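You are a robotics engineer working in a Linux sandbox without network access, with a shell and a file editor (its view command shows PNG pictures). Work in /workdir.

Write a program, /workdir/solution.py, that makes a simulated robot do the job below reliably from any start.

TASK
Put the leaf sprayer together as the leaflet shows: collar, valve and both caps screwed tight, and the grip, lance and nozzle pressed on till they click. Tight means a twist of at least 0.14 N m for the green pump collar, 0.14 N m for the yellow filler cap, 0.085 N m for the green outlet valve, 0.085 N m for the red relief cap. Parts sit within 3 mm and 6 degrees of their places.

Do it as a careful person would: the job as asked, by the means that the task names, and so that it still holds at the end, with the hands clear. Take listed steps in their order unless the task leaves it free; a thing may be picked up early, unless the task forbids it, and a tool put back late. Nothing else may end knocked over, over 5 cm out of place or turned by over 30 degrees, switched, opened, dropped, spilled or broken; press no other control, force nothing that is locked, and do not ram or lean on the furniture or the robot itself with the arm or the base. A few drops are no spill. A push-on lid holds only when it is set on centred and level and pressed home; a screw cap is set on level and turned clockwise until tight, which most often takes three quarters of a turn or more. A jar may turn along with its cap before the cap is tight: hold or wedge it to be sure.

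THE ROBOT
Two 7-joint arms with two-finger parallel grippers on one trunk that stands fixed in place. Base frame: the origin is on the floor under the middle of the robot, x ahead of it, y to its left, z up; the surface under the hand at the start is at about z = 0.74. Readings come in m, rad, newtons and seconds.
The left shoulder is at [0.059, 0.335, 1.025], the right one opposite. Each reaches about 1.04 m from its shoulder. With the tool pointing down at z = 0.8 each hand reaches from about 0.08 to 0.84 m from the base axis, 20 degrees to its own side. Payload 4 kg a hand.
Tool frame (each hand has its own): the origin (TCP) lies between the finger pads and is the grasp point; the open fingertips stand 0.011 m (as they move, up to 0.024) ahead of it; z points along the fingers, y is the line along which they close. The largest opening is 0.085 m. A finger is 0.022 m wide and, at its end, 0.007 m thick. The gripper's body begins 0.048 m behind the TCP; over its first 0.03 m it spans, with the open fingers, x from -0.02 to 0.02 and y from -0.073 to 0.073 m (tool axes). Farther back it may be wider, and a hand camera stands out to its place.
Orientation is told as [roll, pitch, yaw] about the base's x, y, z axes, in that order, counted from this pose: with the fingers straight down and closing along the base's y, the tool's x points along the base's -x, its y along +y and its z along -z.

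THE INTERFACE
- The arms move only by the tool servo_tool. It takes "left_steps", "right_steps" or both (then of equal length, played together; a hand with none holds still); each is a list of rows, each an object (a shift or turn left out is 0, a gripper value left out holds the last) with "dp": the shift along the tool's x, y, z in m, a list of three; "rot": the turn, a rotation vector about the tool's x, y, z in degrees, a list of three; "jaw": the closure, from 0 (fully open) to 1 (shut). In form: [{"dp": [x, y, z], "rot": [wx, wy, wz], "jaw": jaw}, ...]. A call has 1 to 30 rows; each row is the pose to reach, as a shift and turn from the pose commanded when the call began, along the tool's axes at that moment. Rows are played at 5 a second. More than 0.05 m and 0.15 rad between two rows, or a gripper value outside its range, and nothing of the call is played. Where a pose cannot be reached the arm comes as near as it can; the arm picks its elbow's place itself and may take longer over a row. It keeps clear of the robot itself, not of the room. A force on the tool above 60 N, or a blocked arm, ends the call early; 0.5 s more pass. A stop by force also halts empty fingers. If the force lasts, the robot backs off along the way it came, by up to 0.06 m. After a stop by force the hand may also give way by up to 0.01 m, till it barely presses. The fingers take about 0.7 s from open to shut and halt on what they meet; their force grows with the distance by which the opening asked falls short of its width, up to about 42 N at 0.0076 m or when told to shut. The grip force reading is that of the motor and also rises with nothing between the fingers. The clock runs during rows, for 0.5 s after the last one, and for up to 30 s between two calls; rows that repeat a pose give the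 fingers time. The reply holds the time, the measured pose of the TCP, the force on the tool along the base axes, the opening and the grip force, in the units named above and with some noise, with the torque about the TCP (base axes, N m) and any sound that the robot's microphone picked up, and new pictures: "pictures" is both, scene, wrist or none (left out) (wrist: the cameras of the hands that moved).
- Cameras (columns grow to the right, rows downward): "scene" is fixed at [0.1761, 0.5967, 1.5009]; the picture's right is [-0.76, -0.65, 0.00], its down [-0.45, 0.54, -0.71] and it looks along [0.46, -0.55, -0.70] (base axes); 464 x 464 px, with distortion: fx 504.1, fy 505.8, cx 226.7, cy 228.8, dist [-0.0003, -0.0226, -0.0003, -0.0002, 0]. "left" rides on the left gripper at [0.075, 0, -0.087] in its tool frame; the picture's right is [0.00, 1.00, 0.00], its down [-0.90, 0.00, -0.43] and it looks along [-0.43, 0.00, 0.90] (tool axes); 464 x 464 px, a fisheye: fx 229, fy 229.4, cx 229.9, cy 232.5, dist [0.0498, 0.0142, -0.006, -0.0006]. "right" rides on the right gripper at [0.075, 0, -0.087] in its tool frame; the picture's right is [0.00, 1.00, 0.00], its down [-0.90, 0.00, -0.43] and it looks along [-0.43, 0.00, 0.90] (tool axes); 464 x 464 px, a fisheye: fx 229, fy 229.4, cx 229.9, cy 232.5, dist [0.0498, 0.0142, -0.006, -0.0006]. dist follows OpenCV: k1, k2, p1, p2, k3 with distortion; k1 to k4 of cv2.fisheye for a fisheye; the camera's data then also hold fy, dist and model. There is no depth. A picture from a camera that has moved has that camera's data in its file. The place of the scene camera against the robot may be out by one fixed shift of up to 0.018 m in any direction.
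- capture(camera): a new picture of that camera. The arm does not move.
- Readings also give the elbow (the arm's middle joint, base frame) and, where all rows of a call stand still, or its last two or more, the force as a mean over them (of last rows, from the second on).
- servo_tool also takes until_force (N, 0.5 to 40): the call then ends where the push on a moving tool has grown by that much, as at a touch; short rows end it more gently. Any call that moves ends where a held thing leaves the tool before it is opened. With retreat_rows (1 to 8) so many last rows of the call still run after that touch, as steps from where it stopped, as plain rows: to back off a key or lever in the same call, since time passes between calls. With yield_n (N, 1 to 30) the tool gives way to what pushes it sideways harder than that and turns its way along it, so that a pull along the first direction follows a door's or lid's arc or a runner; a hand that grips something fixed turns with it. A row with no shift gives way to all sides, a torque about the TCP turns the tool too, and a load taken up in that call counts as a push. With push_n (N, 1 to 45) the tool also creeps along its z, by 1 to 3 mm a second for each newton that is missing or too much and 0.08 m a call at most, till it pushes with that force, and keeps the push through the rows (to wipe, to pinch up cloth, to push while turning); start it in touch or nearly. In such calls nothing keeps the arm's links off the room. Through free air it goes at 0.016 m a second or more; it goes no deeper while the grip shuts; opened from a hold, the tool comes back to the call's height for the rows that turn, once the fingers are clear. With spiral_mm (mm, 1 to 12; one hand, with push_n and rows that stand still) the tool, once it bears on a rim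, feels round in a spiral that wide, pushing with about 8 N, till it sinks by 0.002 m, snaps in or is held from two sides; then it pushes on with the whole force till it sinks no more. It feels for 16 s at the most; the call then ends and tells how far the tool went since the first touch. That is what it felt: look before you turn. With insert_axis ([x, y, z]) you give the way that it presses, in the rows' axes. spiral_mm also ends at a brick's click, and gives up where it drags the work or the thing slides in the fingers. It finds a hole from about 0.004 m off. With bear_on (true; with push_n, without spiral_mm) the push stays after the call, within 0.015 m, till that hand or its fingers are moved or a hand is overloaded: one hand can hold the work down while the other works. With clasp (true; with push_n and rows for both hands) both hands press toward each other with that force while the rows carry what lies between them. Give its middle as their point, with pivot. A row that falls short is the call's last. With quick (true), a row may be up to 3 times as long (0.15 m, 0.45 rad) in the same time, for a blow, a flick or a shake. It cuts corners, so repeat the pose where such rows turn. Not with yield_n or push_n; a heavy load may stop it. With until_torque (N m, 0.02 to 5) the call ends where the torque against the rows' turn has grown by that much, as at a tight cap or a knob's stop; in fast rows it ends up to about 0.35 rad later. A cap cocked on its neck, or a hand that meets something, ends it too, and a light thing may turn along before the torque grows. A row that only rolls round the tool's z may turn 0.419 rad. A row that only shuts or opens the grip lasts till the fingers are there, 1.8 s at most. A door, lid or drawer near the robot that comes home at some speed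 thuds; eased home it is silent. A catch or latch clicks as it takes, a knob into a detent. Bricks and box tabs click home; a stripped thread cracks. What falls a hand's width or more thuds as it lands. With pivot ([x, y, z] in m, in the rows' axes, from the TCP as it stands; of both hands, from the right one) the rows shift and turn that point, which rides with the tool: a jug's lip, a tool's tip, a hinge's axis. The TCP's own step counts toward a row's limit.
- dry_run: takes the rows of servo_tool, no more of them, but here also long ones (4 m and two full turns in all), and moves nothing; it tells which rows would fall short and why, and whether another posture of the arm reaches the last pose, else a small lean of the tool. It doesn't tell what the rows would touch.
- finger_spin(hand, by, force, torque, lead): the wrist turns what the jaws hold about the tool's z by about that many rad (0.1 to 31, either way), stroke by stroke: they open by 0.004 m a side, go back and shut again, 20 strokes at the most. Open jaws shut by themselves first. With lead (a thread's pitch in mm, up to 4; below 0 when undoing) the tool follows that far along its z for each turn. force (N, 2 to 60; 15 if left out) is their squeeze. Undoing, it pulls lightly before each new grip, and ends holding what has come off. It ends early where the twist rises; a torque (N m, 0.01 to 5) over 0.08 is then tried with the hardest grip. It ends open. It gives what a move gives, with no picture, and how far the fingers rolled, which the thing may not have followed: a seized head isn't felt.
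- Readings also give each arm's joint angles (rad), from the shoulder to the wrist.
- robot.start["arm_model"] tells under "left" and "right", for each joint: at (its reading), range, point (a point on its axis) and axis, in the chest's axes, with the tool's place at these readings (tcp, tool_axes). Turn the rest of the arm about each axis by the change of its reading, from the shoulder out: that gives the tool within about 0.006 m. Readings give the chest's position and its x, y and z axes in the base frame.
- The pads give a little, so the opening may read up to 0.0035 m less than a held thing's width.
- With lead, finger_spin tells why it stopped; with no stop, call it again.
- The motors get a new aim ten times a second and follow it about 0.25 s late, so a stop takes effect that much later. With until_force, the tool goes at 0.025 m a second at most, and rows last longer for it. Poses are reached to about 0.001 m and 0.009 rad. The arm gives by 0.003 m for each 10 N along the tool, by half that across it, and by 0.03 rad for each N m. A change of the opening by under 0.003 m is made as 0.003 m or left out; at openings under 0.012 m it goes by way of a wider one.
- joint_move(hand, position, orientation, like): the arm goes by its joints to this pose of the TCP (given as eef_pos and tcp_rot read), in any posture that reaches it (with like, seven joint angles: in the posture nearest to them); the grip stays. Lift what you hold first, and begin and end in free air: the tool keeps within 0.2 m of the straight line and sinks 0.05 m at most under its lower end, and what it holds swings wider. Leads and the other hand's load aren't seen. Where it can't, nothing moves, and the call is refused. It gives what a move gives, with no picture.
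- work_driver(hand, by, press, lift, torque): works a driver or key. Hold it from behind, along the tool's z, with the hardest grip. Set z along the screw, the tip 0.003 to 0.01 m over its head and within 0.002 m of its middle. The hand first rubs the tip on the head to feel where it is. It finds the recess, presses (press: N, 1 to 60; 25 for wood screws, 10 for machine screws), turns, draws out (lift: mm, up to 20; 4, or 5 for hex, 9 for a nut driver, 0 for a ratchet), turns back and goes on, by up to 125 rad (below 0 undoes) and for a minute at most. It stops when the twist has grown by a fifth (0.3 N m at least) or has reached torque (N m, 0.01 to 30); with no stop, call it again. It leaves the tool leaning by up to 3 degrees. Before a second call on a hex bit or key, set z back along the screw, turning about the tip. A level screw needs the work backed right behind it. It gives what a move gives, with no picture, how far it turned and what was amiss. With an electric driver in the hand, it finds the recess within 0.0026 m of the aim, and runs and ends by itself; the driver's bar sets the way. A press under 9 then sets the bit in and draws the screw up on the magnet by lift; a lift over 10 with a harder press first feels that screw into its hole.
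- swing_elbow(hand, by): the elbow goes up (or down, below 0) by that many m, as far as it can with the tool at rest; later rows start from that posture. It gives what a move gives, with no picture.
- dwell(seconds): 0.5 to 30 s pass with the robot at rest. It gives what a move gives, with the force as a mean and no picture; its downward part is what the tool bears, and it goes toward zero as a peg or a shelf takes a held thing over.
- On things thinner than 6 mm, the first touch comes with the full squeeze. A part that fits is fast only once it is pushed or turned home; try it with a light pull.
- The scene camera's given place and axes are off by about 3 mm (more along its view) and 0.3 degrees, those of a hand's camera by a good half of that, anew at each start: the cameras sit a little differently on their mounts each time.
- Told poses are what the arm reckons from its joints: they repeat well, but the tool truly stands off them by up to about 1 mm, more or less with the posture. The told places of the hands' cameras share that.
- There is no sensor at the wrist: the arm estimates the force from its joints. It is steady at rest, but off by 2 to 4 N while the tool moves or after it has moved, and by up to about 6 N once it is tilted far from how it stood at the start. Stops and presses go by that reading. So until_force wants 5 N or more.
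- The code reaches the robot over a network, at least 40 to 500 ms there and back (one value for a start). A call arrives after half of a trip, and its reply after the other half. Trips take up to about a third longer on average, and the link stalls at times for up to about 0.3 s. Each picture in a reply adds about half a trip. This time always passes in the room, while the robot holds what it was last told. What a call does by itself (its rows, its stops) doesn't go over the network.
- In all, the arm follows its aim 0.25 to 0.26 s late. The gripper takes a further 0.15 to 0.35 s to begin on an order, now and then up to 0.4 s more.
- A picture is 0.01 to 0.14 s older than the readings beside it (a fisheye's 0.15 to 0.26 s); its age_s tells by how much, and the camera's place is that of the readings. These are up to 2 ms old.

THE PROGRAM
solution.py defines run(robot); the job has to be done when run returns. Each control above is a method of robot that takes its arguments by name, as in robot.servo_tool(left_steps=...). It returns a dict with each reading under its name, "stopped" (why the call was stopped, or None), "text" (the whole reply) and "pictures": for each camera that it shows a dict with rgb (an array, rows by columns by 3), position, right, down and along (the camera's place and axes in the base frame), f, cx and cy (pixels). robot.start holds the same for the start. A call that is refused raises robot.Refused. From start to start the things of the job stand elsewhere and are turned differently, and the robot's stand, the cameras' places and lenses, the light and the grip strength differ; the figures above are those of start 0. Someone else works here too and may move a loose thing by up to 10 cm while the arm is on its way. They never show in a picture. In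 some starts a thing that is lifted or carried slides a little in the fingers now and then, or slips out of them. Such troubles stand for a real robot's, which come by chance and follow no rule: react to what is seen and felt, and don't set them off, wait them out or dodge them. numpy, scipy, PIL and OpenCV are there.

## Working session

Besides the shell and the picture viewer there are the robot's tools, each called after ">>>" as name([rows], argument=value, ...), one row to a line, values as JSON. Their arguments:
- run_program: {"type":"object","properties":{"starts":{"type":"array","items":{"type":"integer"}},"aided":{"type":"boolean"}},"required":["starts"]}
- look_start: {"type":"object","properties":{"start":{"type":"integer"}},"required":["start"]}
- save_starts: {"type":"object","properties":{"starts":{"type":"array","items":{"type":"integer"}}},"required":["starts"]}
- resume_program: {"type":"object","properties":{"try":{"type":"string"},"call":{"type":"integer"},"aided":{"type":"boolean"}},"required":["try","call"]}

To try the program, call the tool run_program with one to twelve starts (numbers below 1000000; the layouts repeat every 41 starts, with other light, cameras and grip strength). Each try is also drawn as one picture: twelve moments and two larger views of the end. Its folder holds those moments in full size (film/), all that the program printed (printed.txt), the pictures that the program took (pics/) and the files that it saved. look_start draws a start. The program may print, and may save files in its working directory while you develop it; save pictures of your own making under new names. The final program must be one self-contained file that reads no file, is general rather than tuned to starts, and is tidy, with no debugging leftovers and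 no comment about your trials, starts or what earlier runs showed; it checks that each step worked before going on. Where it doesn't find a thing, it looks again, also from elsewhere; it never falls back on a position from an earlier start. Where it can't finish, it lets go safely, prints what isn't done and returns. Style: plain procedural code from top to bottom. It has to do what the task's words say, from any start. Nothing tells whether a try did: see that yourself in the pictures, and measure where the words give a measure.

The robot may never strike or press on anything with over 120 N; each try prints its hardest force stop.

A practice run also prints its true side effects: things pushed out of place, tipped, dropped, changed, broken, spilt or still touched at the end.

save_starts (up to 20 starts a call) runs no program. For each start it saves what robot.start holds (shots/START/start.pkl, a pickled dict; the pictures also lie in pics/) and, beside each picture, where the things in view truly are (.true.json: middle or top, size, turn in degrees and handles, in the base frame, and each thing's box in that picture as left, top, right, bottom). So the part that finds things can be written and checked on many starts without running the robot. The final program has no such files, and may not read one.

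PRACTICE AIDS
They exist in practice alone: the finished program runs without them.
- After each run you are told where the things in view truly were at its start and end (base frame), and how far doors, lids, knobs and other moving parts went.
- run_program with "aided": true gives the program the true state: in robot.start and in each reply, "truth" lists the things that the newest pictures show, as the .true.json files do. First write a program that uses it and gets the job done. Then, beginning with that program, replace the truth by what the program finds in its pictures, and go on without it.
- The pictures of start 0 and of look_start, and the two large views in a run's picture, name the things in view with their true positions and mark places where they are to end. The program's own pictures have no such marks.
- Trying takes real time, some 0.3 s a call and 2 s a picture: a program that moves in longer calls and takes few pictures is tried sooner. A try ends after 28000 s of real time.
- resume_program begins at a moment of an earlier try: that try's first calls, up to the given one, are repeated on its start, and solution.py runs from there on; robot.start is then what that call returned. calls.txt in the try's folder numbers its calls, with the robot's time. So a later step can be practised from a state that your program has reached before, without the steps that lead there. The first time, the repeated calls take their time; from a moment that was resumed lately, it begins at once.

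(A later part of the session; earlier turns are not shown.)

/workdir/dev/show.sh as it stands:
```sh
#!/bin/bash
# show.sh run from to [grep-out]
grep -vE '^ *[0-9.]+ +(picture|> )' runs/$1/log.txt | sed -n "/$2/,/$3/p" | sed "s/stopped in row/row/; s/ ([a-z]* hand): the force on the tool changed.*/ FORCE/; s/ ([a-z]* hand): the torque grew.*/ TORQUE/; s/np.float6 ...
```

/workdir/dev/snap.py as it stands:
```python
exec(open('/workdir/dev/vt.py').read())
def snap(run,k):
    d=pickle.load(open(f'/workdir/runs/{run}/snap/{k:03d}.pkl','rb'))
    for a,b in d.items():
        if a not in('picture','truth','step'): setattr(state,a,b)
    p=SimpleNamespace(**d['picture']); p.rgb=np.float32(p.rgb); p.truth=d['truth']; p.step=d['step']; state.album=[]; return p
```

>>> run_program(starts=[4,11,14,16,21,23,24,25,27,28], aided=true)

```text
start 4: the program ran to its end; ended at 1201 s after 549 calls; force stops 0; side effects: none; picture: runs/021_start4/film.png
truly, at the start (base frame, m): pump seal middle [0.465, -0.087, 0.753], turned -158.0 degrees; pump barrel middle [0.67, 0.13, 0.797], turned -90.0 degrees; valve ball middle [0.466, 0.278, 0.758], turned -168.0 degrees; pump plunger middle [0.67, 0.21, 0.803], turned -90.0 degrees; filler strainer middle [0.735, -0.301, 0.775], turned -45.0 degrees; dip tube middle [0.71, -0.4, 0.802], turned -90.0 degrees; nozzle filter middle [0.494, -0.315, 0.758], turned 61.0 degrees; relief poppet middle [0.408, 0.169, 0.754], turned -30.0 degrees; green pump collar middle [0.607, 0.323, 0.765], turned -135.0 degrees; black pump grip middle [0.62, 0.244, 0.763], turned -175.0 degrees; yellow filler cap middle [0.613, -0.304, 0.762], turned -36.0 degrees; green outlet valve middle [0.477, -0.172, 0.762], turned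 10.0 degrees; brass lance middle [0.68, 0.29, 0.793], turned -90.0 degrees; orange nozzle middle [0.634, -0.485, 0.75], turned -65.0 degrees; red relief cap middle [0.507, -0.227, 0.763], turned 29.0 degrees; sprayer tank middle [0.61, -0.075, 0.81], turned -90.0 degrees
truly, at the end (base frame, m): pump plunger middle [0.608, 0.006, 0.861], turned 179.0 degrees; green pump collar middle [0.608, 0.006, 0.87], turned 147.0 degrees; black pump grip middle [0.608, 0.007, 0.918], turned 128.0 degrees; yellow filler cap middle [0.576, -0.108, 0.863], turned -5.0 degrees; green outlet valve middle [0.626, -0.058, 0.878], turned -150.0 degrees; brass lance middle [0.627, -0.06, 0.94], turned -142.0 degrees; orange nozzle middle [0.62, -0.058, 0.991], turned -105.0 degrees; red relief cap middle [0.558, -0.04, 0.863], turned 29.0 degrees; muslin middle [0.546, -0.644, 0.757], its own corners [[0.653, -0.58, 0.741], [0.612, -0.685, 0.741], [0.573, -0.785, 0.761], [0.399, -0.572, 0.741]], 38% lying open
dropped seal
Trouble: the left hand was stopped on its way
Trouble: the poppet is not where it was
dropped poppet
Trouble: the left hand was stopped on its way
dropped strainer
Trouble: the right hand was stopped on its way
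dropped dip tube
Trouble: the right hand was stopped on its way
The sprayer is put together.

start 11: the program ran to its end; ended at 1109 s after 539 calls; force stops 0; side effects: none; picture: runs/021_start11/film.png
truly, at the start (base frame, m): pump seal middle [0.37, 0.019, 0.744], turned -46.0 degrees; pump barrel middle [0.723, 0.495, 0.788], turned 146.0 degrees; valve ball middle [0.436, 0.317, 0.749], turned -23.0 degrees; pump plunger middle [0.67, 0.31, 0.803], turned -90.0 degrees; filler strainer middle [0.712, -0.201, 0.775], turned 70.0 degrees; dip tube middle [0.71, -0.3, 0.802], turned -90.0 degrees; nozzle filter middle [0.48, -0.242, 0.758], turned -135.0 degrees; relief poppet middle [0.382, 0.255, 0.754], turned 178.0 degrees; green pump collar middle [0.589, 0.457, 0.764], turned 114.0 degrees; black pump grip middle [0.735, 0.102, 0.763], turned 114.0 degrees; yellow filler cap middle [0.695, -0.397, 0.754], turned 130.0 degrees; green outlet valve middle [0.486, -0.149, 0.762], turned 48.0 degrees; brass lance middle [0.68, 0.39, 0.793], turned -90.0 degrees; orange nozzle middle [0.578, -0.16, 0.766], turned -90.0 degrees; red relief cap middle [0.386, -0.103, 0.754], turned 63.0 degrees; sprayer tank middle [0.61, 0.025, 0.81], turned -90.0 degrees
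truly, at the end (base frame, m): green pump collar middle [0.627, 0.102, 0.87], turned 91.0 degrees; black pump grip middle [0.627, 0.101, 0.918], turned 118.0 degrees; yellow filler cap middle [0.587, -0.009, 0.863], turned 171.0 degrees; green outlet valve middle [0.639, 0.036, 0.878], turned -104.0 degrees; brass lance middle [0.641, 0.036, 0.94], turned -93.0 degrees; orange nozzle middle [0.635, 0.038, 0.991], turned -109.0 degrees; red relief cap middle [0.573, 0.06, 0.863], turned 70.0 degrees; muslin middle [0.546, -0.544, 0.757], its own corners [[0.653, -0.48, 0.741], [0.612, -0.585, 0.741], [0.573, -0.685, 0.761], [0.399, -0.472, 0.741]], 38% lying open
dropped barrel
Trouble: the left hand was stopped on its way
Trouble: the collar is not where it was
dropped collar
Trouble: the left hand was stopped on its way
dropped red cap
Trouble: the right hand was stopped on its way
dropped lance
Trouble: the left hand was stopped on its way
The sprayer is put together.

start 14: the program ran to its end; ended at 1218 s after 550 calls; force stops 0; side effects: none; picture: runs/021_start14/film.png
truly, at the start (base frame, m): pump seal middle [0.442, 0.008, 0.749], turned 27.0 degrees; pump barrel middle [0.716, 0.159, 0.797], turned 176.0 degrees; valve ball middle [0.475, 0.204, 0.758], turned -34.0 degrees; pump plunger middle [0.67, 0.16, 0.803], turned -90.0 degrees; filler strainer middle [0.86, -0.398, 0.766], turned -140.0 degrees; dip tube middle [0.71, -0.45, 0.802], turned -90.0 degrees; nozzle filter middle [0.528, -0.344, 0.758], turned -23.0 degrees; relief poppet middle [0.519, 0.236, 0.763], turned 28.0 degrees; green pump collar middle [0.662, 0.351, 0.757], turned 19.0 degrees; black pump grip middle [0.613, 0.137, 0.763], turned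 -177.0 degrees; yellow filler cap middle [0.624, -0.547, 0.754], turned 112.0 degrees; green outlet valve middle [0.493, -0.481, 0.762], turned 25.0 degrees; brass lance middle [0.68, 0.24, 0.793], turned -90.0 degrees; orange nozzle middle [0.625, -0.32, 0.759], turned -46.0 degrees; red relief cap middle [0.53, -0.549, 0.754], turned 117.0 degrees; sprayer tank middle [0.61, -0.125, 0.81], turned -90.0 degrees
truly, at the end (base frame, m): pump plunger middle [0.628, -0.038, 0.861], turned 68.0 degrees; green pump collar middle [0.628, -0.039, 0.87], turned -77.0 degrees; black pump grip middle [0.628, -0.037, 0.918], turned 114.0 degrees; yellow filler cap middle [0.588, -0.15, 0.863], turned 169.0 degrees; green outlet valve middle [0.64, -0.104, 0.878], turned -125.0 degrees; brass lance middle [0.642, -0.105, 0.94], turned -50.0 degrees; orange nozzle middle [0.636, -0.104, 0.991], turned -105.0 degrees; red relief cap middle [0.574, -0.081, 0.863], turned 129.0 degrees; muslin middle [0.547, -0.693, 0.757], its own corners [[0.653, -0.629, 0.741], [0.612, -0.735, 0.741], [0.574, -0.835, 0.761], [0.4, -0.622, 0.741]], 38% lying open
dropped seal
Trouble: the left hand was stopped on its way
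dropped plunger
Trouble: the left hand was stopped on its way
Trouble: the plunger lies otherwise than it seemed
dropped strainer
Trouble: the right hand was stopped on its way
dropped nozzle
Trouble: the right hand was stopped on its way
The sprayer is put together.

start 16: the program ran to its end; ended at 1158 s after 553 calls; force stops 0; side effects: none; picture: runs/021_start16/film.png
truly, at the start (base frame, m): pump seal middle [0.526, 0.203, 0.753], turned 77.0 degrees; pump barrel middle [0.732, 0.267, 0.797], turned 34.0 degrees; valve ball middle [0.399, 0.392, 0.749], turned 45.0 degrees; pump plunger middle [0.67, 0.31, 0.803], turned -90.0 degrees; filler strainer middle [0.735, -0.235, 0.775], turned 134.0 degrees; dip tube middle [0.71, -0.3, 0.802], turned -90.0 degrees; nozzle filter middle [0.485, -0.385, 0.749], turned 1.0 degrees; relief poppet middle [0.472, 0.317, 0.763], turned -41.0 degrees; green pump collar middle [0.577, 0.449, 0.765], turned -128.0 degrees; black pump grip middle [0.71, 0.155, 0.763], turned -106.0 degrees; yellow filler cap middle [0.622, -0.319, 0.762], turned 125.0 degrees; green outlet valve middle [0.447, -0.272, 0.759], turned 90.0 degrees; brass lance middle [0.68, 0.39, 0.793], turned -90.0 degrees; orange nozzle middle [0.591, -0.244, 0.759], turned -72.0 degrees; red relief cap middle [0.533, -0.153, 0.763], turned 135.0 degrees; sprayer tank middle [0.61, 0.025, 0.81], turned -90.0 degrees
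truly, at the end (base frame, m): pump plunger middle [0.622, 0.108, 0.861], turned -167.0 degrees; green pump collar middle [0.621, 0.108, 0.87], turned 140.0 degrees; black pump grip middle [0.622, 0.109, 0.918], turned -140.0 degrees; yellow filler cap middle [0.588, -0.005, 0.863], turned 142.0 degrees; green outlet valve middle [0.637, 0.044, 0.878], turned -121.0 degrees; brass lance middle [0.64, 0.042, 0.94], turned 51.0 degrees; orange nozzle middle [0.633, 0.044, 0.991], turned -105.0 degrees; red relief cap middle [0.57, 0.063, 0.863], turned 162.0 degrees; muslin middle [0.546, -0.544, 0.757], its own corners [[0.653, -0.48, 0.741], [0.612, -0.585, 0.741], [0.573, -0.685, 0.761], [0.399, -0.472, 0.741]], 38% lying open
dropped seal
Trouble: the left hand was stopped on its way
dropped strainer
Trouble: the right hand was stopped on its way
dropped lance
Trouble: the left hand was stopped on its way
Trouble: the fingers missed the lance
dropped filter
Trouble: the right hand was stopped on its way
The sprayer is put together.

start 21: the program ran to its end; ended at 808 s after 300 calls; force stops 0; side effects: spray ball on the floor; picture: runs/021_start21/film.png
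truly, at the start (base frame, m): pump seal middle [0.515, 0.066, 0.753], turned -107.0 degrees; pump barrel middle [0.776, -0.03, 0.797], turned 111.0 degrees; valve ball middle [0.569, 0.166, 0.758], turned -109.0 degrees; pump plunger middle [0.72, 0.21, 0.803], turned -90.0 degrees; filler strainer middle [0.761, -0.491, 0.766], turned -142.0 degrees; dip tube middle [0.76, -0.4, 0.802], turned -90.0 degrees; nozzle filter middle [0.486, -0.219, 0.749], turned 32.0 degrees; relief poppet middle [0.437, 0.148, 0.754], turned -154.0 degrees; green pump collar middle [0.62, 0.378, 0.757], turned 74.0 degrees; black pump grip middle [0.627, 0.086, 0.763], turned 93.0 degrees; yellow filler cap middle [0.609, -0.346, 0.762], turned -135.0 degrees; green outlet valve middle [0.535, -0.439, 0.762], turned 20.0 degrees; brass lance middle [0.73, 0.29, 0.793], turned -90.0 degrees; orange nozzle middle [0.667, -0.466, 0.752], turned -124.0 degrees; red relief cap middle [0.555, -0.172, 0.763], turned 145.0 degrees; sprayer tank middle [0.66, -0.075, 0.81], turned -90.0 degrees
truly, at the end (base frame, m): pump plunger middle [0.658, 0.011, 0.861], turned -98.0 degrees; filler strainer middle [0.761, -0.491, 0.766], turned -142.0 degrees; dip tube middle [0.76, -0.4, 0.802], turned -90.0 degrees; relief poppet middle [0.504, 0.103, 0.753], turned -144.0 degrees; green pump collar middle [0.658, 0.01, 0.87], turned 71.0 degrees; black pump grip middle [0.658, 0.011, 0.918], turned 45.0 degrees; yellow filler cap middle [0.609, -0.346, 0.762], turned -135.0 degrees; green outlet valve middle [0.535, -0.44, 0.762], turned 20.0 degrees; brass lance middle [0.73, 0.29, 0.793], turned -90.0 degrees; orange nozzle middle [0.667, -0.467, 0.752], turned -124.0 degrees; red relief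 cap middle [0.555, -0.172, 0.763], turned 145.0 degrees; muslin middle [0.597, -0.643, 0.757], its own corners [[0.703, -0.579, 0.741], [0.662, -0.685, 0.741], [0.624, -0.785, 0.761], [0.45, -0.572, 0.741]], 38% lying open
dropped ball
Trouble: the left hand was stopped on its way
Trouble: the ball lies otherwise than it seemed
Trouble: the ball lies otherwise than it seemed
Trouble: the grip is not where it was
dropped poppet
Trouble: the left hand was stopped on its way
Trouble: the poppet is not where it was
Trouble: the poppet is not where it was
Trouble: the poppet is not where it was
Trouble: the poppet is not where it was
Trouble: the poppet is not where it was
Trouble: no hand can take the poppet
Trouble: the poppet is not to be seen
Trouble: the fingers missed the poppet
Not done: poppet, strainer, red cap, yellow cap, dip tube, valve, lance, filter, nozzle

start 23: the program ran to its end; ended at 1040 s after 594 calls; force stops 0; side effects: none; picture: runs/021_start23/film.png
truly, at the start (base frame, m): pump seal middle [0.53, 0.15, 0.753], turned -155.0 degrees; pump barrel middle [0.774, 0.389, 0.797], turned 77.0 degrees; valve ball middle [0.527, 0.244, 0.758], turned -15.0 degrees; pump plunger middle [0.72, 0.26, 0.803], turned -90.0 degrees; filler strainer middle [0.774, -0.274, 0.775], turned -113.0 degrees; dip tube middle [0.76, -0.35, 0.802], turned -90.0 degrees; nozzle filter middle [0.543, -0.319, 0.758], turned 31.0 degrees; relief poppet middle [0.579, 0.213, 0.763], turned 126.0 degrees; green pump collar middle [0.659, 0.247, 0.765], turned 4.0 degrees; black pump grip middle [0.78, 0.254, 0.763], turned -64.0 degrees; yellow filler cap middle [0.644, -0.325, 0.762], turned -12.0 degrees; green outlet valve middle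 [0.584, -0.417, 0.753], turned -109.0 degrees; brass lance middle [0.73, 0.34, 0.793], turned -90.0 degrees; orange nozzle middle [0.605, -0.221, 0.759], turned 179.0 degrees; red relief cap middle [0.535, -0.204, 0.763], turned -98.0 degrees; sprayer tank middle [0.66, -0.025, 0.81], turned -90.0 degrees
truly, at the end (base frame, m): pump plunger middle [0.676, 0.064, 0.861], turned 172.0 degrees; nozzle filter middle [0.694, -0.002, 0.983], turned -24.0 degrees; green pump collar middle [0.677, 0.064, 0.87], turned -132.0 degrees; black pump grip middle [0.676, 0.065, 0.918], turned -123.0 degrees; yellow filler cap middle [0.641, -0.049, 0.863], turned 14.0 degrees; green outlet valve middle [0.696, -0.001, 0.878], turned 114.0 degrees; brass lance middle [0.694, -0.002, 0.94], turned -142.0 degrees; orange nozzle middle [0.687, 0.0, 0.991], turned -107.0 degrees; red relief cap middle [0.625, 0.019, 0.863], turned -86.0 degrees; muslin middle [0.596, -0.594, 0.757], its own corners [[0.703, -0.53, 0.741], [0.662, -0.635, 0.741], [0.623, -0.735, 0.761], [0.449, -0.522, 0.741]], 38% lying open
dropped seal
Trouble: the left hand was stopped on its way
dropped ball
Trouble: the left hand was stopped on its way
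dropped collar
Trouble: the left hand was stopped on its way
dropped valve
Trouble: the right hand was stopped on its way
The sprayer is put together.

start 24: the program ran to its end; ended at 1262 s after 571 calls; force stops 0; side effects: none; picture: runs/021_start24/film.png
truly, at the start (base frame, m): pump seal middle [0.536, -0.181, 0.753], turned -166.0 degrees; pump barrel middle [0.765, -0.083, 0.797], turned 28.0 degrees; valve ball middle [0.55, 0.188, 0.758], turned 37.0 degrees; pump plunger middle [0.72, 0.16, 0.803], turned -90.0 degrees; filler strainer middle [0.861, -0.254, 0.762], turned 86.0 degrees; dip tube middle [0.76, -0.45, 0.802], turned -90.0 degrees; nozzle filter middle [0.514, -0.321, 0.758], turned 63.0 degrees; relief poppet middle [0.56, 0.151, 0.763], turned -166.0 degrees; green pump collar middle [0.75, 0.31, 0.763], turned 138.0 degrees; black pump grip middle [0.656, 0.338, 0.755], turned 61.0 degrees; yellow filler cap middle [0.641, -0.523, 0.759], turned 11.0 degrees; green outlet valve middle [0.533, -0.275, 0.762], turned -98.0 degrees; brass lance middle [0.73, 0.24, 0.793], turned -90.0 degrees; orange nozzle middle [0.628, -0.31, 0.766], turned -90.0 degrees; red relief cap middle [0.554, -0.539, 0.754], turned 165.0 degrees; sprayer tank middle [0.66, -0.125, 0.81], turned -90.0 degrees
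truly, at the end (base frame, m): pump plunger middle [0.679, -0.056, 0.861], turned -140.0 degrees; green pump collar middle [0.678, -0.056, 0.87], turned 32.0 degrees; black pump grip middle [0.68, -0.055, 0.918], turned -160.0 degrees; yellow filler cap middle [0.637, -0.167, 0.863], turned 77.0 degrees; green outlet valve middle [0.693, -0.121, 0.878], turned 155.0 degrees; brass lance middle [0.692, -0.123, 0.94], turned -105.0 degrees; orange nozzle middle [0.685, -0.12, 0.99], turned -111.0 degrees; red relief cap middle [0.625, -0.098, 0.863], turned -177.0 degrees; muslin middle [0.596, -0.694, 0.757], its own corners [[0.703, -0.63, 0.741], [0.662, -0.735, 0.741], [0.623, -0.835, 0.761], [0.449, -0.622, 0.741]], 38% lying open
dropped ball
Trouble: the right hand was stopped on its way
dropped grip
Trouble: the left hand was stopped on its way
dropped red cap
Trouble: the right hand was stopped on its way
Trouble: the yellow cap is not where it was
dropped filter
Trouble: the left hand was stopped on its way
Trouble: the filter lies otherwise than it seemed
Trouble: the filter lies otherwise than it seemed
Trouble: the filter lies otherwise than it seemed
The sprayer is put together.

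start 25: the program ran to its end; ended at 1179 s after 586 calls; force stops 0; side effects: none; picture: runs/021_start25/film.png
truly, at the start (base frame, m): pump seal middle [0.44, -0.07, 0.749], turned 132.0 degrees; pump barrel middle [0.574, 0.264, 0.797], turned -33.0 degrees; valve ball middle [0.46, 0.374, 0.749], turned -19.0 degrees; pump plunger middle [0.67, 0.21, 0.803], turned -90.0 degrees; filler strainer middle [0.78, -0.324, 0.766], turned -145.0 degrees; dip tube middle [0.71, -0.4, 0.802], turned -90.0 degrees; nozzle filter middle [0.44, -0.323, 0.749], turned 175.0 degrees; relief poppet middle [0.487, 0.27, 0.763], turned 149.0 degrees; green pump collar middle [0.592, 0.344, 0.765], turned -99.0 degrees; black pump grip middle [0.614, 0.103, 0.763], turned 14.0 degrees; yellow filler cap middle [0.572, -0.392, 0.762], turned 57.0 degrees; green outlet valve middle [0.424, -0.366, 0.753], turned 161.0 degrees; brass lance middle [0.68, 0.29, 0.793], turned -90.0 degrees; orange nozzle middle [0.611, -0.473, 0.75], turned 89.0 degrees; red relief cap middle [0.512, -0.491, 0.754], turned -83.0 degrees; sprayer tank middle [0.61, -0.075, 0.81], turned -90.0 degrees
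truly, at the end (base frame, m): pump plunger middle [0.625, 0.007, 0.861], turned -151.0 degrees; nozzle filter middle [0.644, -0.059, 0.983], turned 111.0 degrees; green pump collar middle [0.625, 0.007, 0.87], turned 174.0 degrees; black pump grip middle [0.624, 0.007, 0.918], turned -2.0 degrees; yellow filler cap middle [0.593, -0.107, 0.863], turned 42.0 degrees; green outlet valve middle [0.647, -0.06, 0.878], turned 75.0 degrees; brass lance middle [0.644, -0.059, 0.94], turned -121.0 degrees; orange nozzle middle [0.637, -0.057, 0.991], turned -105.0 degrees; red relief cap middle [0.575, -0.04, 0.863], turned -9.0 degrees; muslin middle [0.546, -0.644, 0.757], its own corners [[0.653, -0.58, 0.741], [0.612, -0.685, 0.741], [0.573, -0.785, 0.761], [0.399, -0.572, 0.741]], 38% lying open
Trouble: the seal lies otherwise than it seemed
dropped yellow cap
Trouble: the right hand was stopped on its way
dropped dip tube
Trouble: the right hand was stopped on its way
solution.py:1915: UserWarning: Gimbal lock detected. Setting third angle to zero since it is not possible to uniquely determine all angles.
  try: r=f(*a,**k)
Trouble: the right hand does not get to its place
Trouble: the right hand does not reach its place
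dropped valve
Trouble: the right hand was stopped on its way
dropped filter
Trouble: the left hand was stopped on its way
Trouble: the filter lies otherwise than it seemed
Trouble: the nozzle lies otherwise than it seemed
The sprayer is put together.

start 27: the program ran to its end; ended at 1009 s after 556 calls; force stops 0; side effects: none; picture: runs/021_start27/film.png
truly, at the start (base frame, m): pump seal middle [0.538, -0.069, 0.753], turned -136.0 degrees; pump barrel middle [0.723, 0.335, 0.797], turned -97.0 degrees; valve ball middle [0.566, 0.251, 0.758], turned 160.0 degrees; pump plunger middle [0.72, 0.21, 0.803], turned -90.0 degrees; filler strainer middle [0.809, -0.341, 0.775], turned -116.0 degrees; dip tube middle [0.76, -0.4, 0.802], turned -90.0 degrees; nozzle filter middle [0.489, -0.481, 0.749], turned 115.0 degrees; relief poppet middle [0.464, 0.161, 0.754], turned 106.0 degrees; green pump collar middle [0.64, 0.229, 0.765], turned 77.0 degrees; black pump grip middle [0.78, 0.166, 0.763], turned -166.0 degrees; yellow filler cap middle [0.68, -0.35, 0.762], turned -90.0 degrees; green outlet valve middle [0.551, -0.422, 0.762], turned -20.0 degrees; brass lance middle [0.73, 0.29, 0.793], turned -90.0 degrees; orange nozzle middle [0.688, -0.424, 0.759], turned 5.0 degrees; red relief cap middle [0.538, -0.213, 0.763], turned 81.0 degrees; sprayer tank middle [0.66, -0.075, 0.81], turned -90.0 degrees
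truly, at the end (base frame, m): green pump collar middle [0.665, -0.008, 0.87], turned 56.0 degrees; black pump grip middle [0.666, -0.009, 0.918], turned 168.0 degrees; yellow filler cap middle [0.622, -0.118, 0.863], turned -97.0 degrees; green outlet valve middle [0.675, -0.074, 0.878], turned -107.0 degrees; brass lance middle [0.677, -0.075, 0.94], turned -60.0 degrees; orange nozzle middle [0.671, -0.073, 0.991], turned -111.0 degrees; red relief cap middle [0.61, -0.049, 0.863], turned 44.0 degrees; muslin middle [0.596, -0.644, 0.757], its own corners [[0.703, -0.58, 0.741], [0.662, -0.685, 0.741], [0.623, -0.785, 0.761], [0.449, -0.572, 0.741]], 38% lying open
dropped seal
Trouble: the left hand was stopped on its way
Trouble: the seal lies otherwise than it seemed
dropped yellow cap
Trouble: the right hand was stopped on its way
dropped valve
Trouble: the right hand was stopped on its way
dropped nozzle
Trouble: the right hand was stopped on its way
The sprayer is put together.

start 28: the program ran to its end; ended at 1178 s after 578 calls; force stops 0; side effects: none; picture: runs/021_start28/film.png
truly, at the start (base frame, m): pump seal middle [0.545, -0.049, 0.753], turned 155.0 degrees; pump barrel middle [0.666, 0.225, 0.797], turned -108.0 degrees; valve ball middle [0.546, 0.221, 0.758], turned 119.0 degrees; pump plunger middle [0.72, 0.16, 0.803], turned -90.0 degrees; filler strainer middle [0.861, -0.339, 0.766], turned -161.0 degrees; dip tube middle [0.76, -0.45, 0.802], turned -90.0 degrees; nozzle filter middle [0.578, -0.308, 0.758], turned -141.0 degrees; relief poppet middle [0.436, 0.106, 0.754], turned -25.0 degrees; green pump collar middle [0.783, 0.272, 0.765], turned -177.0 degrees; black pump grip middle [0.64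, 0.155, 0.763], turned 124.0 degrees; yellow filler cap middle [0.636, -0.461, 0.762], turned -20.0 degrees; green outlet valve middle [0.488, -0.324, 0.753], turned 154.0 degrees; brass lance middle [0.73, 0.24, 0.793], turned -90.0 degrees; orange nozzle middle [0.628, -0.31, 0.766], turned -90.0 degrees; red relief cap middle [0.56, -0.423, 0.763], turned 43.0 degrees; sprayer tank middle [0.66, -0.125, 0.81], turned -90.0 degrees
truly, at the end (base frame, m): pump plunger middle [0.678, -0.04, 0.861], turned -117.0 degrees; dip tube middle [0.809, -0.098, 0.754], turned -11.0 degrees; nozzle filter middle [0.578, -0.308, 0.758], turned -141.0 degrees; green pump collar middle [0.678, -0.039, 0.87], turned 119.0 degrees; black pump grip middle [0.679, -0.04, 0.918], turned 79.0 degrees; yellow filler cap middle [0.652, -0.155, 0.863], turned 27.0 degrees; green outlet valve middle [0.488, -0.324, 0.753], turned 154.0 degrees; brass lance middle [0.73, 0.24, 0.793], turned -90.0 degrees; orange nozzle middle [0.628, -0.31, 0.766], turned -90.0 degrees; red relief cap middle [0.63, -0.088, 0.863], turned 105.0 degrees; muslin middle [0.596, -0.694, 0.757], its own corners [[0.703, -0.63, 0.741], [0.662, -0.735, 0.741], [0.623, -0.835, 0.761], [0.449, -0.622, 0.741]], 38% lying open
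dropped collar
Trouble: the left hand was stopped on its way
Trouble: the grip is not where it was
dropped dip tube
Trouble: the right hand was stopped on its way
Trouble: the dip tube lies otherwise than it seemed
Trouble: the dip tube lies otherwise than it seemed
Trouble: no hand can take the dip tube
Trouble: the dip tube is not to be seen
Trouble: the dip tube is not to be seen
Trouble: the dip tube is not to be seen
Trouble: the dip tube is not to be seen
Trouble: the dip tube is not to be seen
Not done: dip tube, valve, lance, filter, nozzle
```

```bash
cd /workdir && dev/show.sh 021_start21 'MOUNT ball' 'MOUNT collar' | grep -vE "track_tank|search_parts missing \['ball" | cut -c1-170 | head -90
```

```text
 136.6 === MOUNT ball call 53
 136.6 plan_move left slant 4 lean 4 w 19+16 cpu 1.0
 143.0 #54 r 18 p [-177.8 -510.6 252.3] sl 0 yaw -89.8 F [0.7 -0.1 0.6] Tz -0.18 w 49.3 
 146.9 #55 l 15 p [-92.8 221. 74.5] sl 4 yaw -164.9 F [0.4 0.6 1.7] Tz -0.05 w 34.7 
 146.9 look_closely True sup 0.91 err [0.2 -0.1 -0. ] tilt 0/0
 150.6 #57 l 11 uf7 p [-91.9 217.7 29. ] sl 4 yaw -164.9 F [0.6 0.4 1.6] Tz -0.01 w 34.7 
 152.4 #58 l 1 p [-91. 217.3 29.2] sl 4 yaw -164.9 F [0.9 0.5 1.8] Tz -0.04 w 18.9 
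 154.0 #59 l 4 p [-91.6 217.8 64.6] sl 4 yaw -164.9 F [0.5 -0.6 1.3] Tz 0.18 w 18.9 
 156.6 #60 l 8 p [-1.6 58.6 179.9] sl 4 yaw -135.2 F [1.1 1. 0.8] Tz 0.00 w 29.1 HEARD thud 
 158.3 #61 l 1 p [-1.3 58.4 180.9] sl 4 yaw -135.3 F [1.2 0.7 1.3] Tz -0.11 w 0.0 
 158.3 DEV DROP ball
 158.3 TROUBLE in travel the left hand was stopped on its way
 158.3 TROUBLE in insert the left hand was stopped on its way
 159.7 #62 l 1 p [-1.3 58.4 181. ] sl 4 yaw -135.3 F [1.2 0.7 1.3] Tz -0.10 w 8.0 HEARD thud, thud 
 161.3 #63 l 4 p [-3.2 60.9 225.6] sl 4 yaw -135.3 F [1.2 1. 1.5] Tz -0.11 w 8.0 
 163.0 #64 l 4 p [-28.7 28. 218.8] sl 12 yaw -149.6 F [1.4 0.4 1. ] Tz 0.03 w 8.0 
 163.0 look_at_seat True [-0.1 -0.5 -1. ] tilt 0.7 sup 0.65 TRUE seat [0. -0.5 35.4] tilt 0 relyaw -125
 163.0 === MOUNT ball call 65
 169.0 #66 l 22 p [-64.1 72.8 270.2] sl 23 yaw 3.0 F [2.9 -0.9 2.9] Tz 0.13 w 8.0 
 170.5 #67 l 3 p [-66.5 76.5 273.8] sl 24 yaw 12.6 F [1.8 -0.6 2.4] Tz 0.03 w 8.0 
 170.5 search_parts missing []
 170.5 plan_move left slant 8 lean 8 w 19+9 cpu 2.1
 176.5 #69 l 12 p [-169.6 -165.7 64.9] sl 8 yaw -29.8 F [-0.4 0.6 1.8] Tz 0.11 w 28.0 
 176.5 look_closely True sup 0.47 err [-224.9 -1054.2 740.4] tilt 0/112
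 176.5 TROUBLE in take the ball lies otherwise than it seemed
 180.1 #71 l 10 p [-22.2 -4.7 224.2] sl 12 yaw -9.4 F [2.4 0.1 1.5] Tz 0.11 w 28.0 
 180.1 look_at_seat True [-0.3 0.1 0.2] tilt 0.4 sup 0.61 TRUE seat [0. -0.5 35.4] tilt 0 relyaw -125
 180.1 === MOUNT ball call 72
 180.1 plan_move left slant 8 lean 8 w 19+9 cpu 2.2
 186.1 #73 l 11 p [-171.6 -164.3 65.8] sl 8 yaw -15.1 F [0.5 0. 0.7] Tz -0.01 w 28.0 
 186.1 look_closely True sup 0.45 err [-224.4 -1054.3 740.4] tilt 0/112
 186.1 TROUBLE in take the ball lies otherwise than it seemed
 189.8 #75 l 11 p [-16.1 -5.2 225. ] sl 12 yaw 10.6 F [1. 1.2 1.4] Tz -0.03 w 28.0 
 189.8 look_at_seat True [-0.5 0. -0.1] tilt 0.6 sup 0.67 TRUE seat [0. -0.5 35.4] tilt 0 relyaw -125
 189.8 === MOUNT ball call 76
 189.8 plan_move left slant 8 lean 8 w 19+9 cpu 2.7
 196.1 #77 l 11 p [-174. -164.4 65.1] sl 8 yaw 0.2 F [0. 1.2 2.5] Tz -0.02 w 28.0 
 196.1 look_closely True sup 0.57 err [-223.7 -1054.6 740.4] tilt 0/112
 199.8 #79 l 11 uf7 p [-173.1 -170.1 21.1] sl 8 yaw 0.2 F [0.5 0.9 2.4] Tz 0.13 w 28.0 
 201.4 #80 l 1 p [-173.1 -170. 21.1] sl 8 yaw -0.3 F [-0. 0.7 2.1] Tz 0.02 w 15.7 
 203.0 #81 l 4 p [-172.8 -170.2 55.8] sl 8 yaw -0.3 F [0.3 0.6 0.8] Tz 0.10 w 15.7 
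 207.0 #82 l 14 p [0.4 60.7 176.5] sl 8 yaw -14.9 F [-0.7 -0.6 2.2] Tz 0.10 w 15.7 
 207.0 look_in_hand sup 0.28 moved [-0.2 0.1 -0.8] [-0. -0. 0.] err [-50.6 -823.3 896.5] tilt 0/112 | before err [-50.7 -823.2 895.7] tilt 0/112
 209.7 #84 l 7 uf7 p [0.3 60.8 158.7] sl 8 yaw -14.9 F [-1. -1.1 1.9] Tz 0.02 w 15.7 
 209.7 lower z 130.0
 211.1 #85 l 1 p [0.3 60.9 158.8] sl 8 yaw -14.9 F [-1. -1.1 2. ] Tz 0.03 w 24.3 
 212.8 #86 l 4 p [2.6 67.3 203.5] sl 8 yaw -14.9 F [-0.4 0.6 0.2] Tz 0.18 w 24.3 
 212.8 === MOUNT plunger call 87
 212.8 plan_move left slant 8 lean 8 w 8+16
 216.0 #88 l 7 p [57.2 268.5 158.5] sl 8 yaw 15.8 F [1.4 -0.4 1.1] Tz -0.03 w 24.3 
 216.0 look_closely True sup 0.80 err [0. 0.8 0.1] tilt 0/0
 219.4 #90 l 10 uf7 p [58.2 262.1 114.2] sl 8 yaw 16.2 F [0.9 1.5 2.4] Tz -0.04 w 24.3 
 221.0 #91 l 1 p [58.7 263. 114.5] sl 8 yaw 16.2 F [0.8 1.6 2.1] Tz -0.02 w 8.0 
 222.6 #92 l 4 p [58.4 262.8 149.2] sl 8 yaw 16.2 F [0.8 0.2 1.8] Tz 0.04 w 8.0 
 225.8 #93 l 11 p [-1. 60.4 261.5] sl 8 yaw 14.8 F [1.2 0. 0.3] Tz -0.04 w 8.0 
 225.8 look_in_hand sup 0.90 moved [0.1 -0. 0.4] [0.1 0.1 -0. ] err [-0.2 -0.2 -1. ] tilt 0/0 | before err [-0.1 -0.2 -0.6] tilt 0/0
 232.3 #95 l 25 uf7 p [0. 60.1 174.4] sl 8 yaw 14.7 F [-0.2 0.2 3.7] Tz 0.16 w 8.0 STOP row 25 FORCE
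 232.3 lower z 59.8
 233.7 #96 l 1 p [-1.1 60.6 174.5] sl 8 yaw 14.7 F [0.1 0.3 3. ] Tz 0.07 w 15.7 
 235.4 #97 l 4 p [-2.4 66.8 218.7] sl 8 yaw 14.8 F [0.4 -0.2 0.8] Tz 0.02 w 15.7 
 241.6 #99 l 22 p [4.4 68.6 213.5] sl 16 yaw -135.5 F [1.4 0.1 1.8] Tz 0.01 w 15.7 
 246.0 #100 l 18 p [-3.6 74.3 213.8] sl 24 yaw 107.5 F [1.1 1.3 1.9] Tz -0.09 w 15.7 
 249.4 #102 l 10 p [-6.4 80.8 211.7] sl 12 yaw 170.2 F [1.3 -0.1 1.7] Tz -0.04 w 15.7 
 249.4 look_at_rod True sup 0.42 top [-0.5 46.2 167.1] err [0.3 -0.3 -1.5] tilt 7/6
 249.4 === MOUNT collar call 103
```

```bash
cd /workdir && grep -nE "MOUNT poppet|look_closely|plan_move|search_parts|DEV DROP" runs/021_start21/log.txt | sed -n '/DEV DROP poppet/,$p' | cut -c1-130 | sed 's/  */ /g' | uniq -f2 -c | head -40; python dev/pics.py "021_start21:look_closely False" | tail -7
```

```text
      1 369: 437.5 DEV DROP poppet
      1 380: 443.0 === MOUNT poppet call 199
      1 385: 445.5 search_parts missing [] cpu 1.6
      1 386: 445.5 plan_move None cpu 0.4
      1 387: 445.5 plan_move None cpu 0.5
      1 388: 445.5 plan_move left slant 50 lean 120 w 19+16 cpu 2.7
      1 392: 457.1 look_closely False sup 0.32 err [ 7.4 -0.7 9.7] tilt 165/46 cpu 0.1
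      1 400: 467.4 === MOUNT poppet call 206
      1 405: 470.1 search_parts missing [] cpu 1.7
      1 406: 470.1 plan_move None cpu 0.5
      1 407: 470.1 plan_move None cpu 0.6
      1 408: 470.1 plan_move right slant 45 lean 135 w 19+16 cpu 3.5
      1 415: 489.1 look_closely False sup 0.29 err [5.9 0.3 9.6] tilt 180/46 cpu 0.1
      1 423: 498.3 === MOUNT poppet call 215
      1 428: 501.4 search_parts missing [] cpu 0.9
      1 429: 501.4 plan_move None cpu 0.5
      1 430: 501.4 plan_move None cpu 0.6
      1 431: 501.4 plan_move right slant 42 lean 135 w 19+16 cpu 6.9
      1 435: 516.2 look_closely False sup 0.22 err [ 2.6 -0.2 9.6] tilt 171/46 cpu 0.1
      1 442: 522.7 === MOUNT poppet call 221
      1 447: 525.5 search_parts missing [] cpu 0.9
      1 448: 525.5 plan_move right slant 22 lean 56 w 19+16 cpu 1.9
      1 452: 532.9 look_closely False sup 0.05 err [ 61. -429.8 4.1] tilt 78/46 cpu 0.1
      1 459: 537.0 === MOUNT poppet call 227
      1 464: 540.5 search_parts missing [] cpu 1.1
      1 465: 540.5 plan_move None cpu 10.1
      1 466: 540.5 plan_move None cpu 10.4
      1 467: 540.5 plan_move None cpu 16.3
      1 468: 540.5 plan_move None cpu 10.0
      1 469: 540.5 plan_move None cpu 10.7
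      1 470: 540.5 plan_move right slant 18 lean 120 w 19+16 BOLD cpu 12.6
      1 474: 573.5 look_closely False sup 0.41 err [ 183.4 -165.4 100.6] tilt 102/46 cpu 0.1
      1 481: 578.1 === MOUNT poppet call 233
      1 486: 580.1 search_parts missing ['poppet'] cpu 1.5
      1 491: 588.7 search_parts missing ['poppet'] cpu 2.7
      1 495: 594.2 search_parts missing ['poppet'] cpu 3.4
      1 501: 606.3 search_parts missing ['poppet'] cpu 3.1
      1 505: 613.6 search_parts missing ['poppet'] cpu 2.7
      1 509: 619.6 search_parts missing [] cpu 3.1
      1 510: 619.6 plan_move None cpu 14.3
021_start21 58 386.9  look_closely False sup 0.13 err [ -4.9 -94.9   0.1] tilt 0/0 cpu 0.2
021_start21 66 457.1  look_closely False sup 0.32 err [ 7.4 -0.7  9.7] tilt 165/46 cpu 0.1
021_start21 69 489.1  look_closely False sup 0.29 err [5.9 0.3 9.6] tilt 180/46 cpu 0.1
021_start21 72 516.2  look_closely False sup 0.22 err [ 2.6 -0.2  9.6] tilt 171/46 cpu 0.1
021_start21 75 532.9  look_closely False sup 0.05 err [  61.  -429.8    4.1] tilt 78/46 cpu 0.1
021_start21 78 573.5  look_closely False sup 0.41 err [ 183.4 -165.4  100.6] tilt 102/46 cpu 0.1
```

View /tmp/m.png

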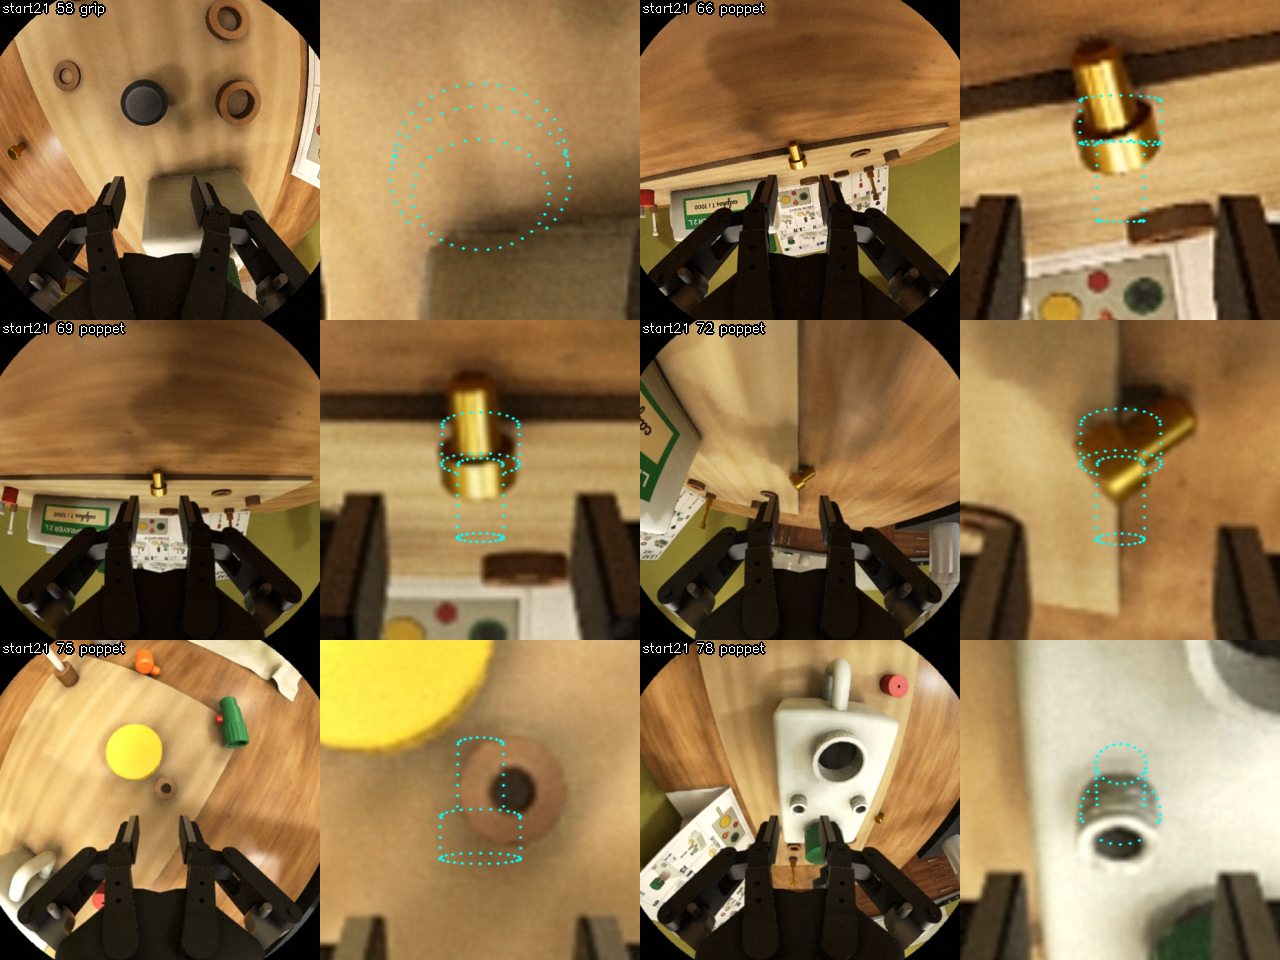

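```bash
cd /workdir && grep -nE "MOUNT|look_closely|plan_move|search_parts|DEV DROP" runs/021_start28/log.txt | sed -n '/DEV DROP dip/,$p' | cut -c1-130 | sed 's/  */ /g' | uniq -f2 -c | head -32; python dev/pics.py "021_start28:look_closely.*tilt [0-9]+/(8[0-9]|9[0-9]|10[0-9])" | tail -7
```

```text
      1 664: 724.6 DEV DROP dip tube
      1 675: 728.9 === MOUNT dip tube call 383
      1 680: 730.6 search_parts missing ['dip tube'] cpu 0.0
      1 685: 738.8 search_parts missing ['dip tube'] cpu 0.1
      1 689: 741.1 search_parts missing [] cpu 1.4
      1 690: 741.1 plan_move right slant 42 lean 45 w 19+16 cpu 1.4
      1 694: 747.1 look_closely True sup 0.63 err [0.8 3.1 1.9] tilt 87/90 cpu 0.3
      1 701: 752.8 === MOUNT dip tube call 394
      1 702: 752.8 plan_move None cpu 0.9
      1 703: 752.8 plan_move None cpu 1.3
      1 704: 752.8 plan_move right slant 48 lean 135 w 19+9 cpu 3.1
      1 708: 763.5 look_closely True sup 0.44 err [0.5 3.4 2.8] tilt 90/90 cpu 0.4
      1 715: 769.4 === MOUNT dip tube call 398
      1 716: 769.4 plan_move None cpu 0.9
      1 717: 769.4 plan_move None cpu 1.3
      1 718: 769.4 plan_move None cpu 3.3
      1 719: 769.4 plan_move None cpu 0.8
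      1 720: 769.4 plan_move None cpu 1.2
      1 721: 769.4 plan_move None cpu 3.2
      1 722: 769.4 plan_move None cpu 0.7
      1 728: 782.6 === MOUNT dip tube call 400
      1 733: 785.5 search_parts missing ['dip tube'] cpu 0.2
      1 738: 792.5 search_parts missing ['dip tube'] cpu 0.1
      1 744: 801.8 search_parts missing ['dip tube'] cpu 0.2
      2 748: 805.7 search_parts missing ['dip tube'] cpu 0.1
      2 756: 812.2 search_parts missing ['dip tube'] cpu 0.2
      3 766: 823.2 search_parts missing ['dip tube'] cpu 0.3
      2 778: 839.6 search_parts missing ['dip tube'] cpu 0.2
      2 786: 846.9 search_parts missing ['dip tube'] cpu 0.1
      1 799: 861.6 === MOUNT dip tube call 436
      1 804: 863.8 search_parts missing ['dip tube'] cpu 0.0
      3 808: 868.4 search_parts missing ['dip tube'] cpu 0.1
021_start28 117 747.1  look_closely True sup 0.63 err [0.8 3.1 1.9] tilt 87/90 cpu 0.3
021_start28 119 763.5  look_closely True sup 0.44 err [0.5 3.4 2.8] tilt 90/90 cpu 0.4
```

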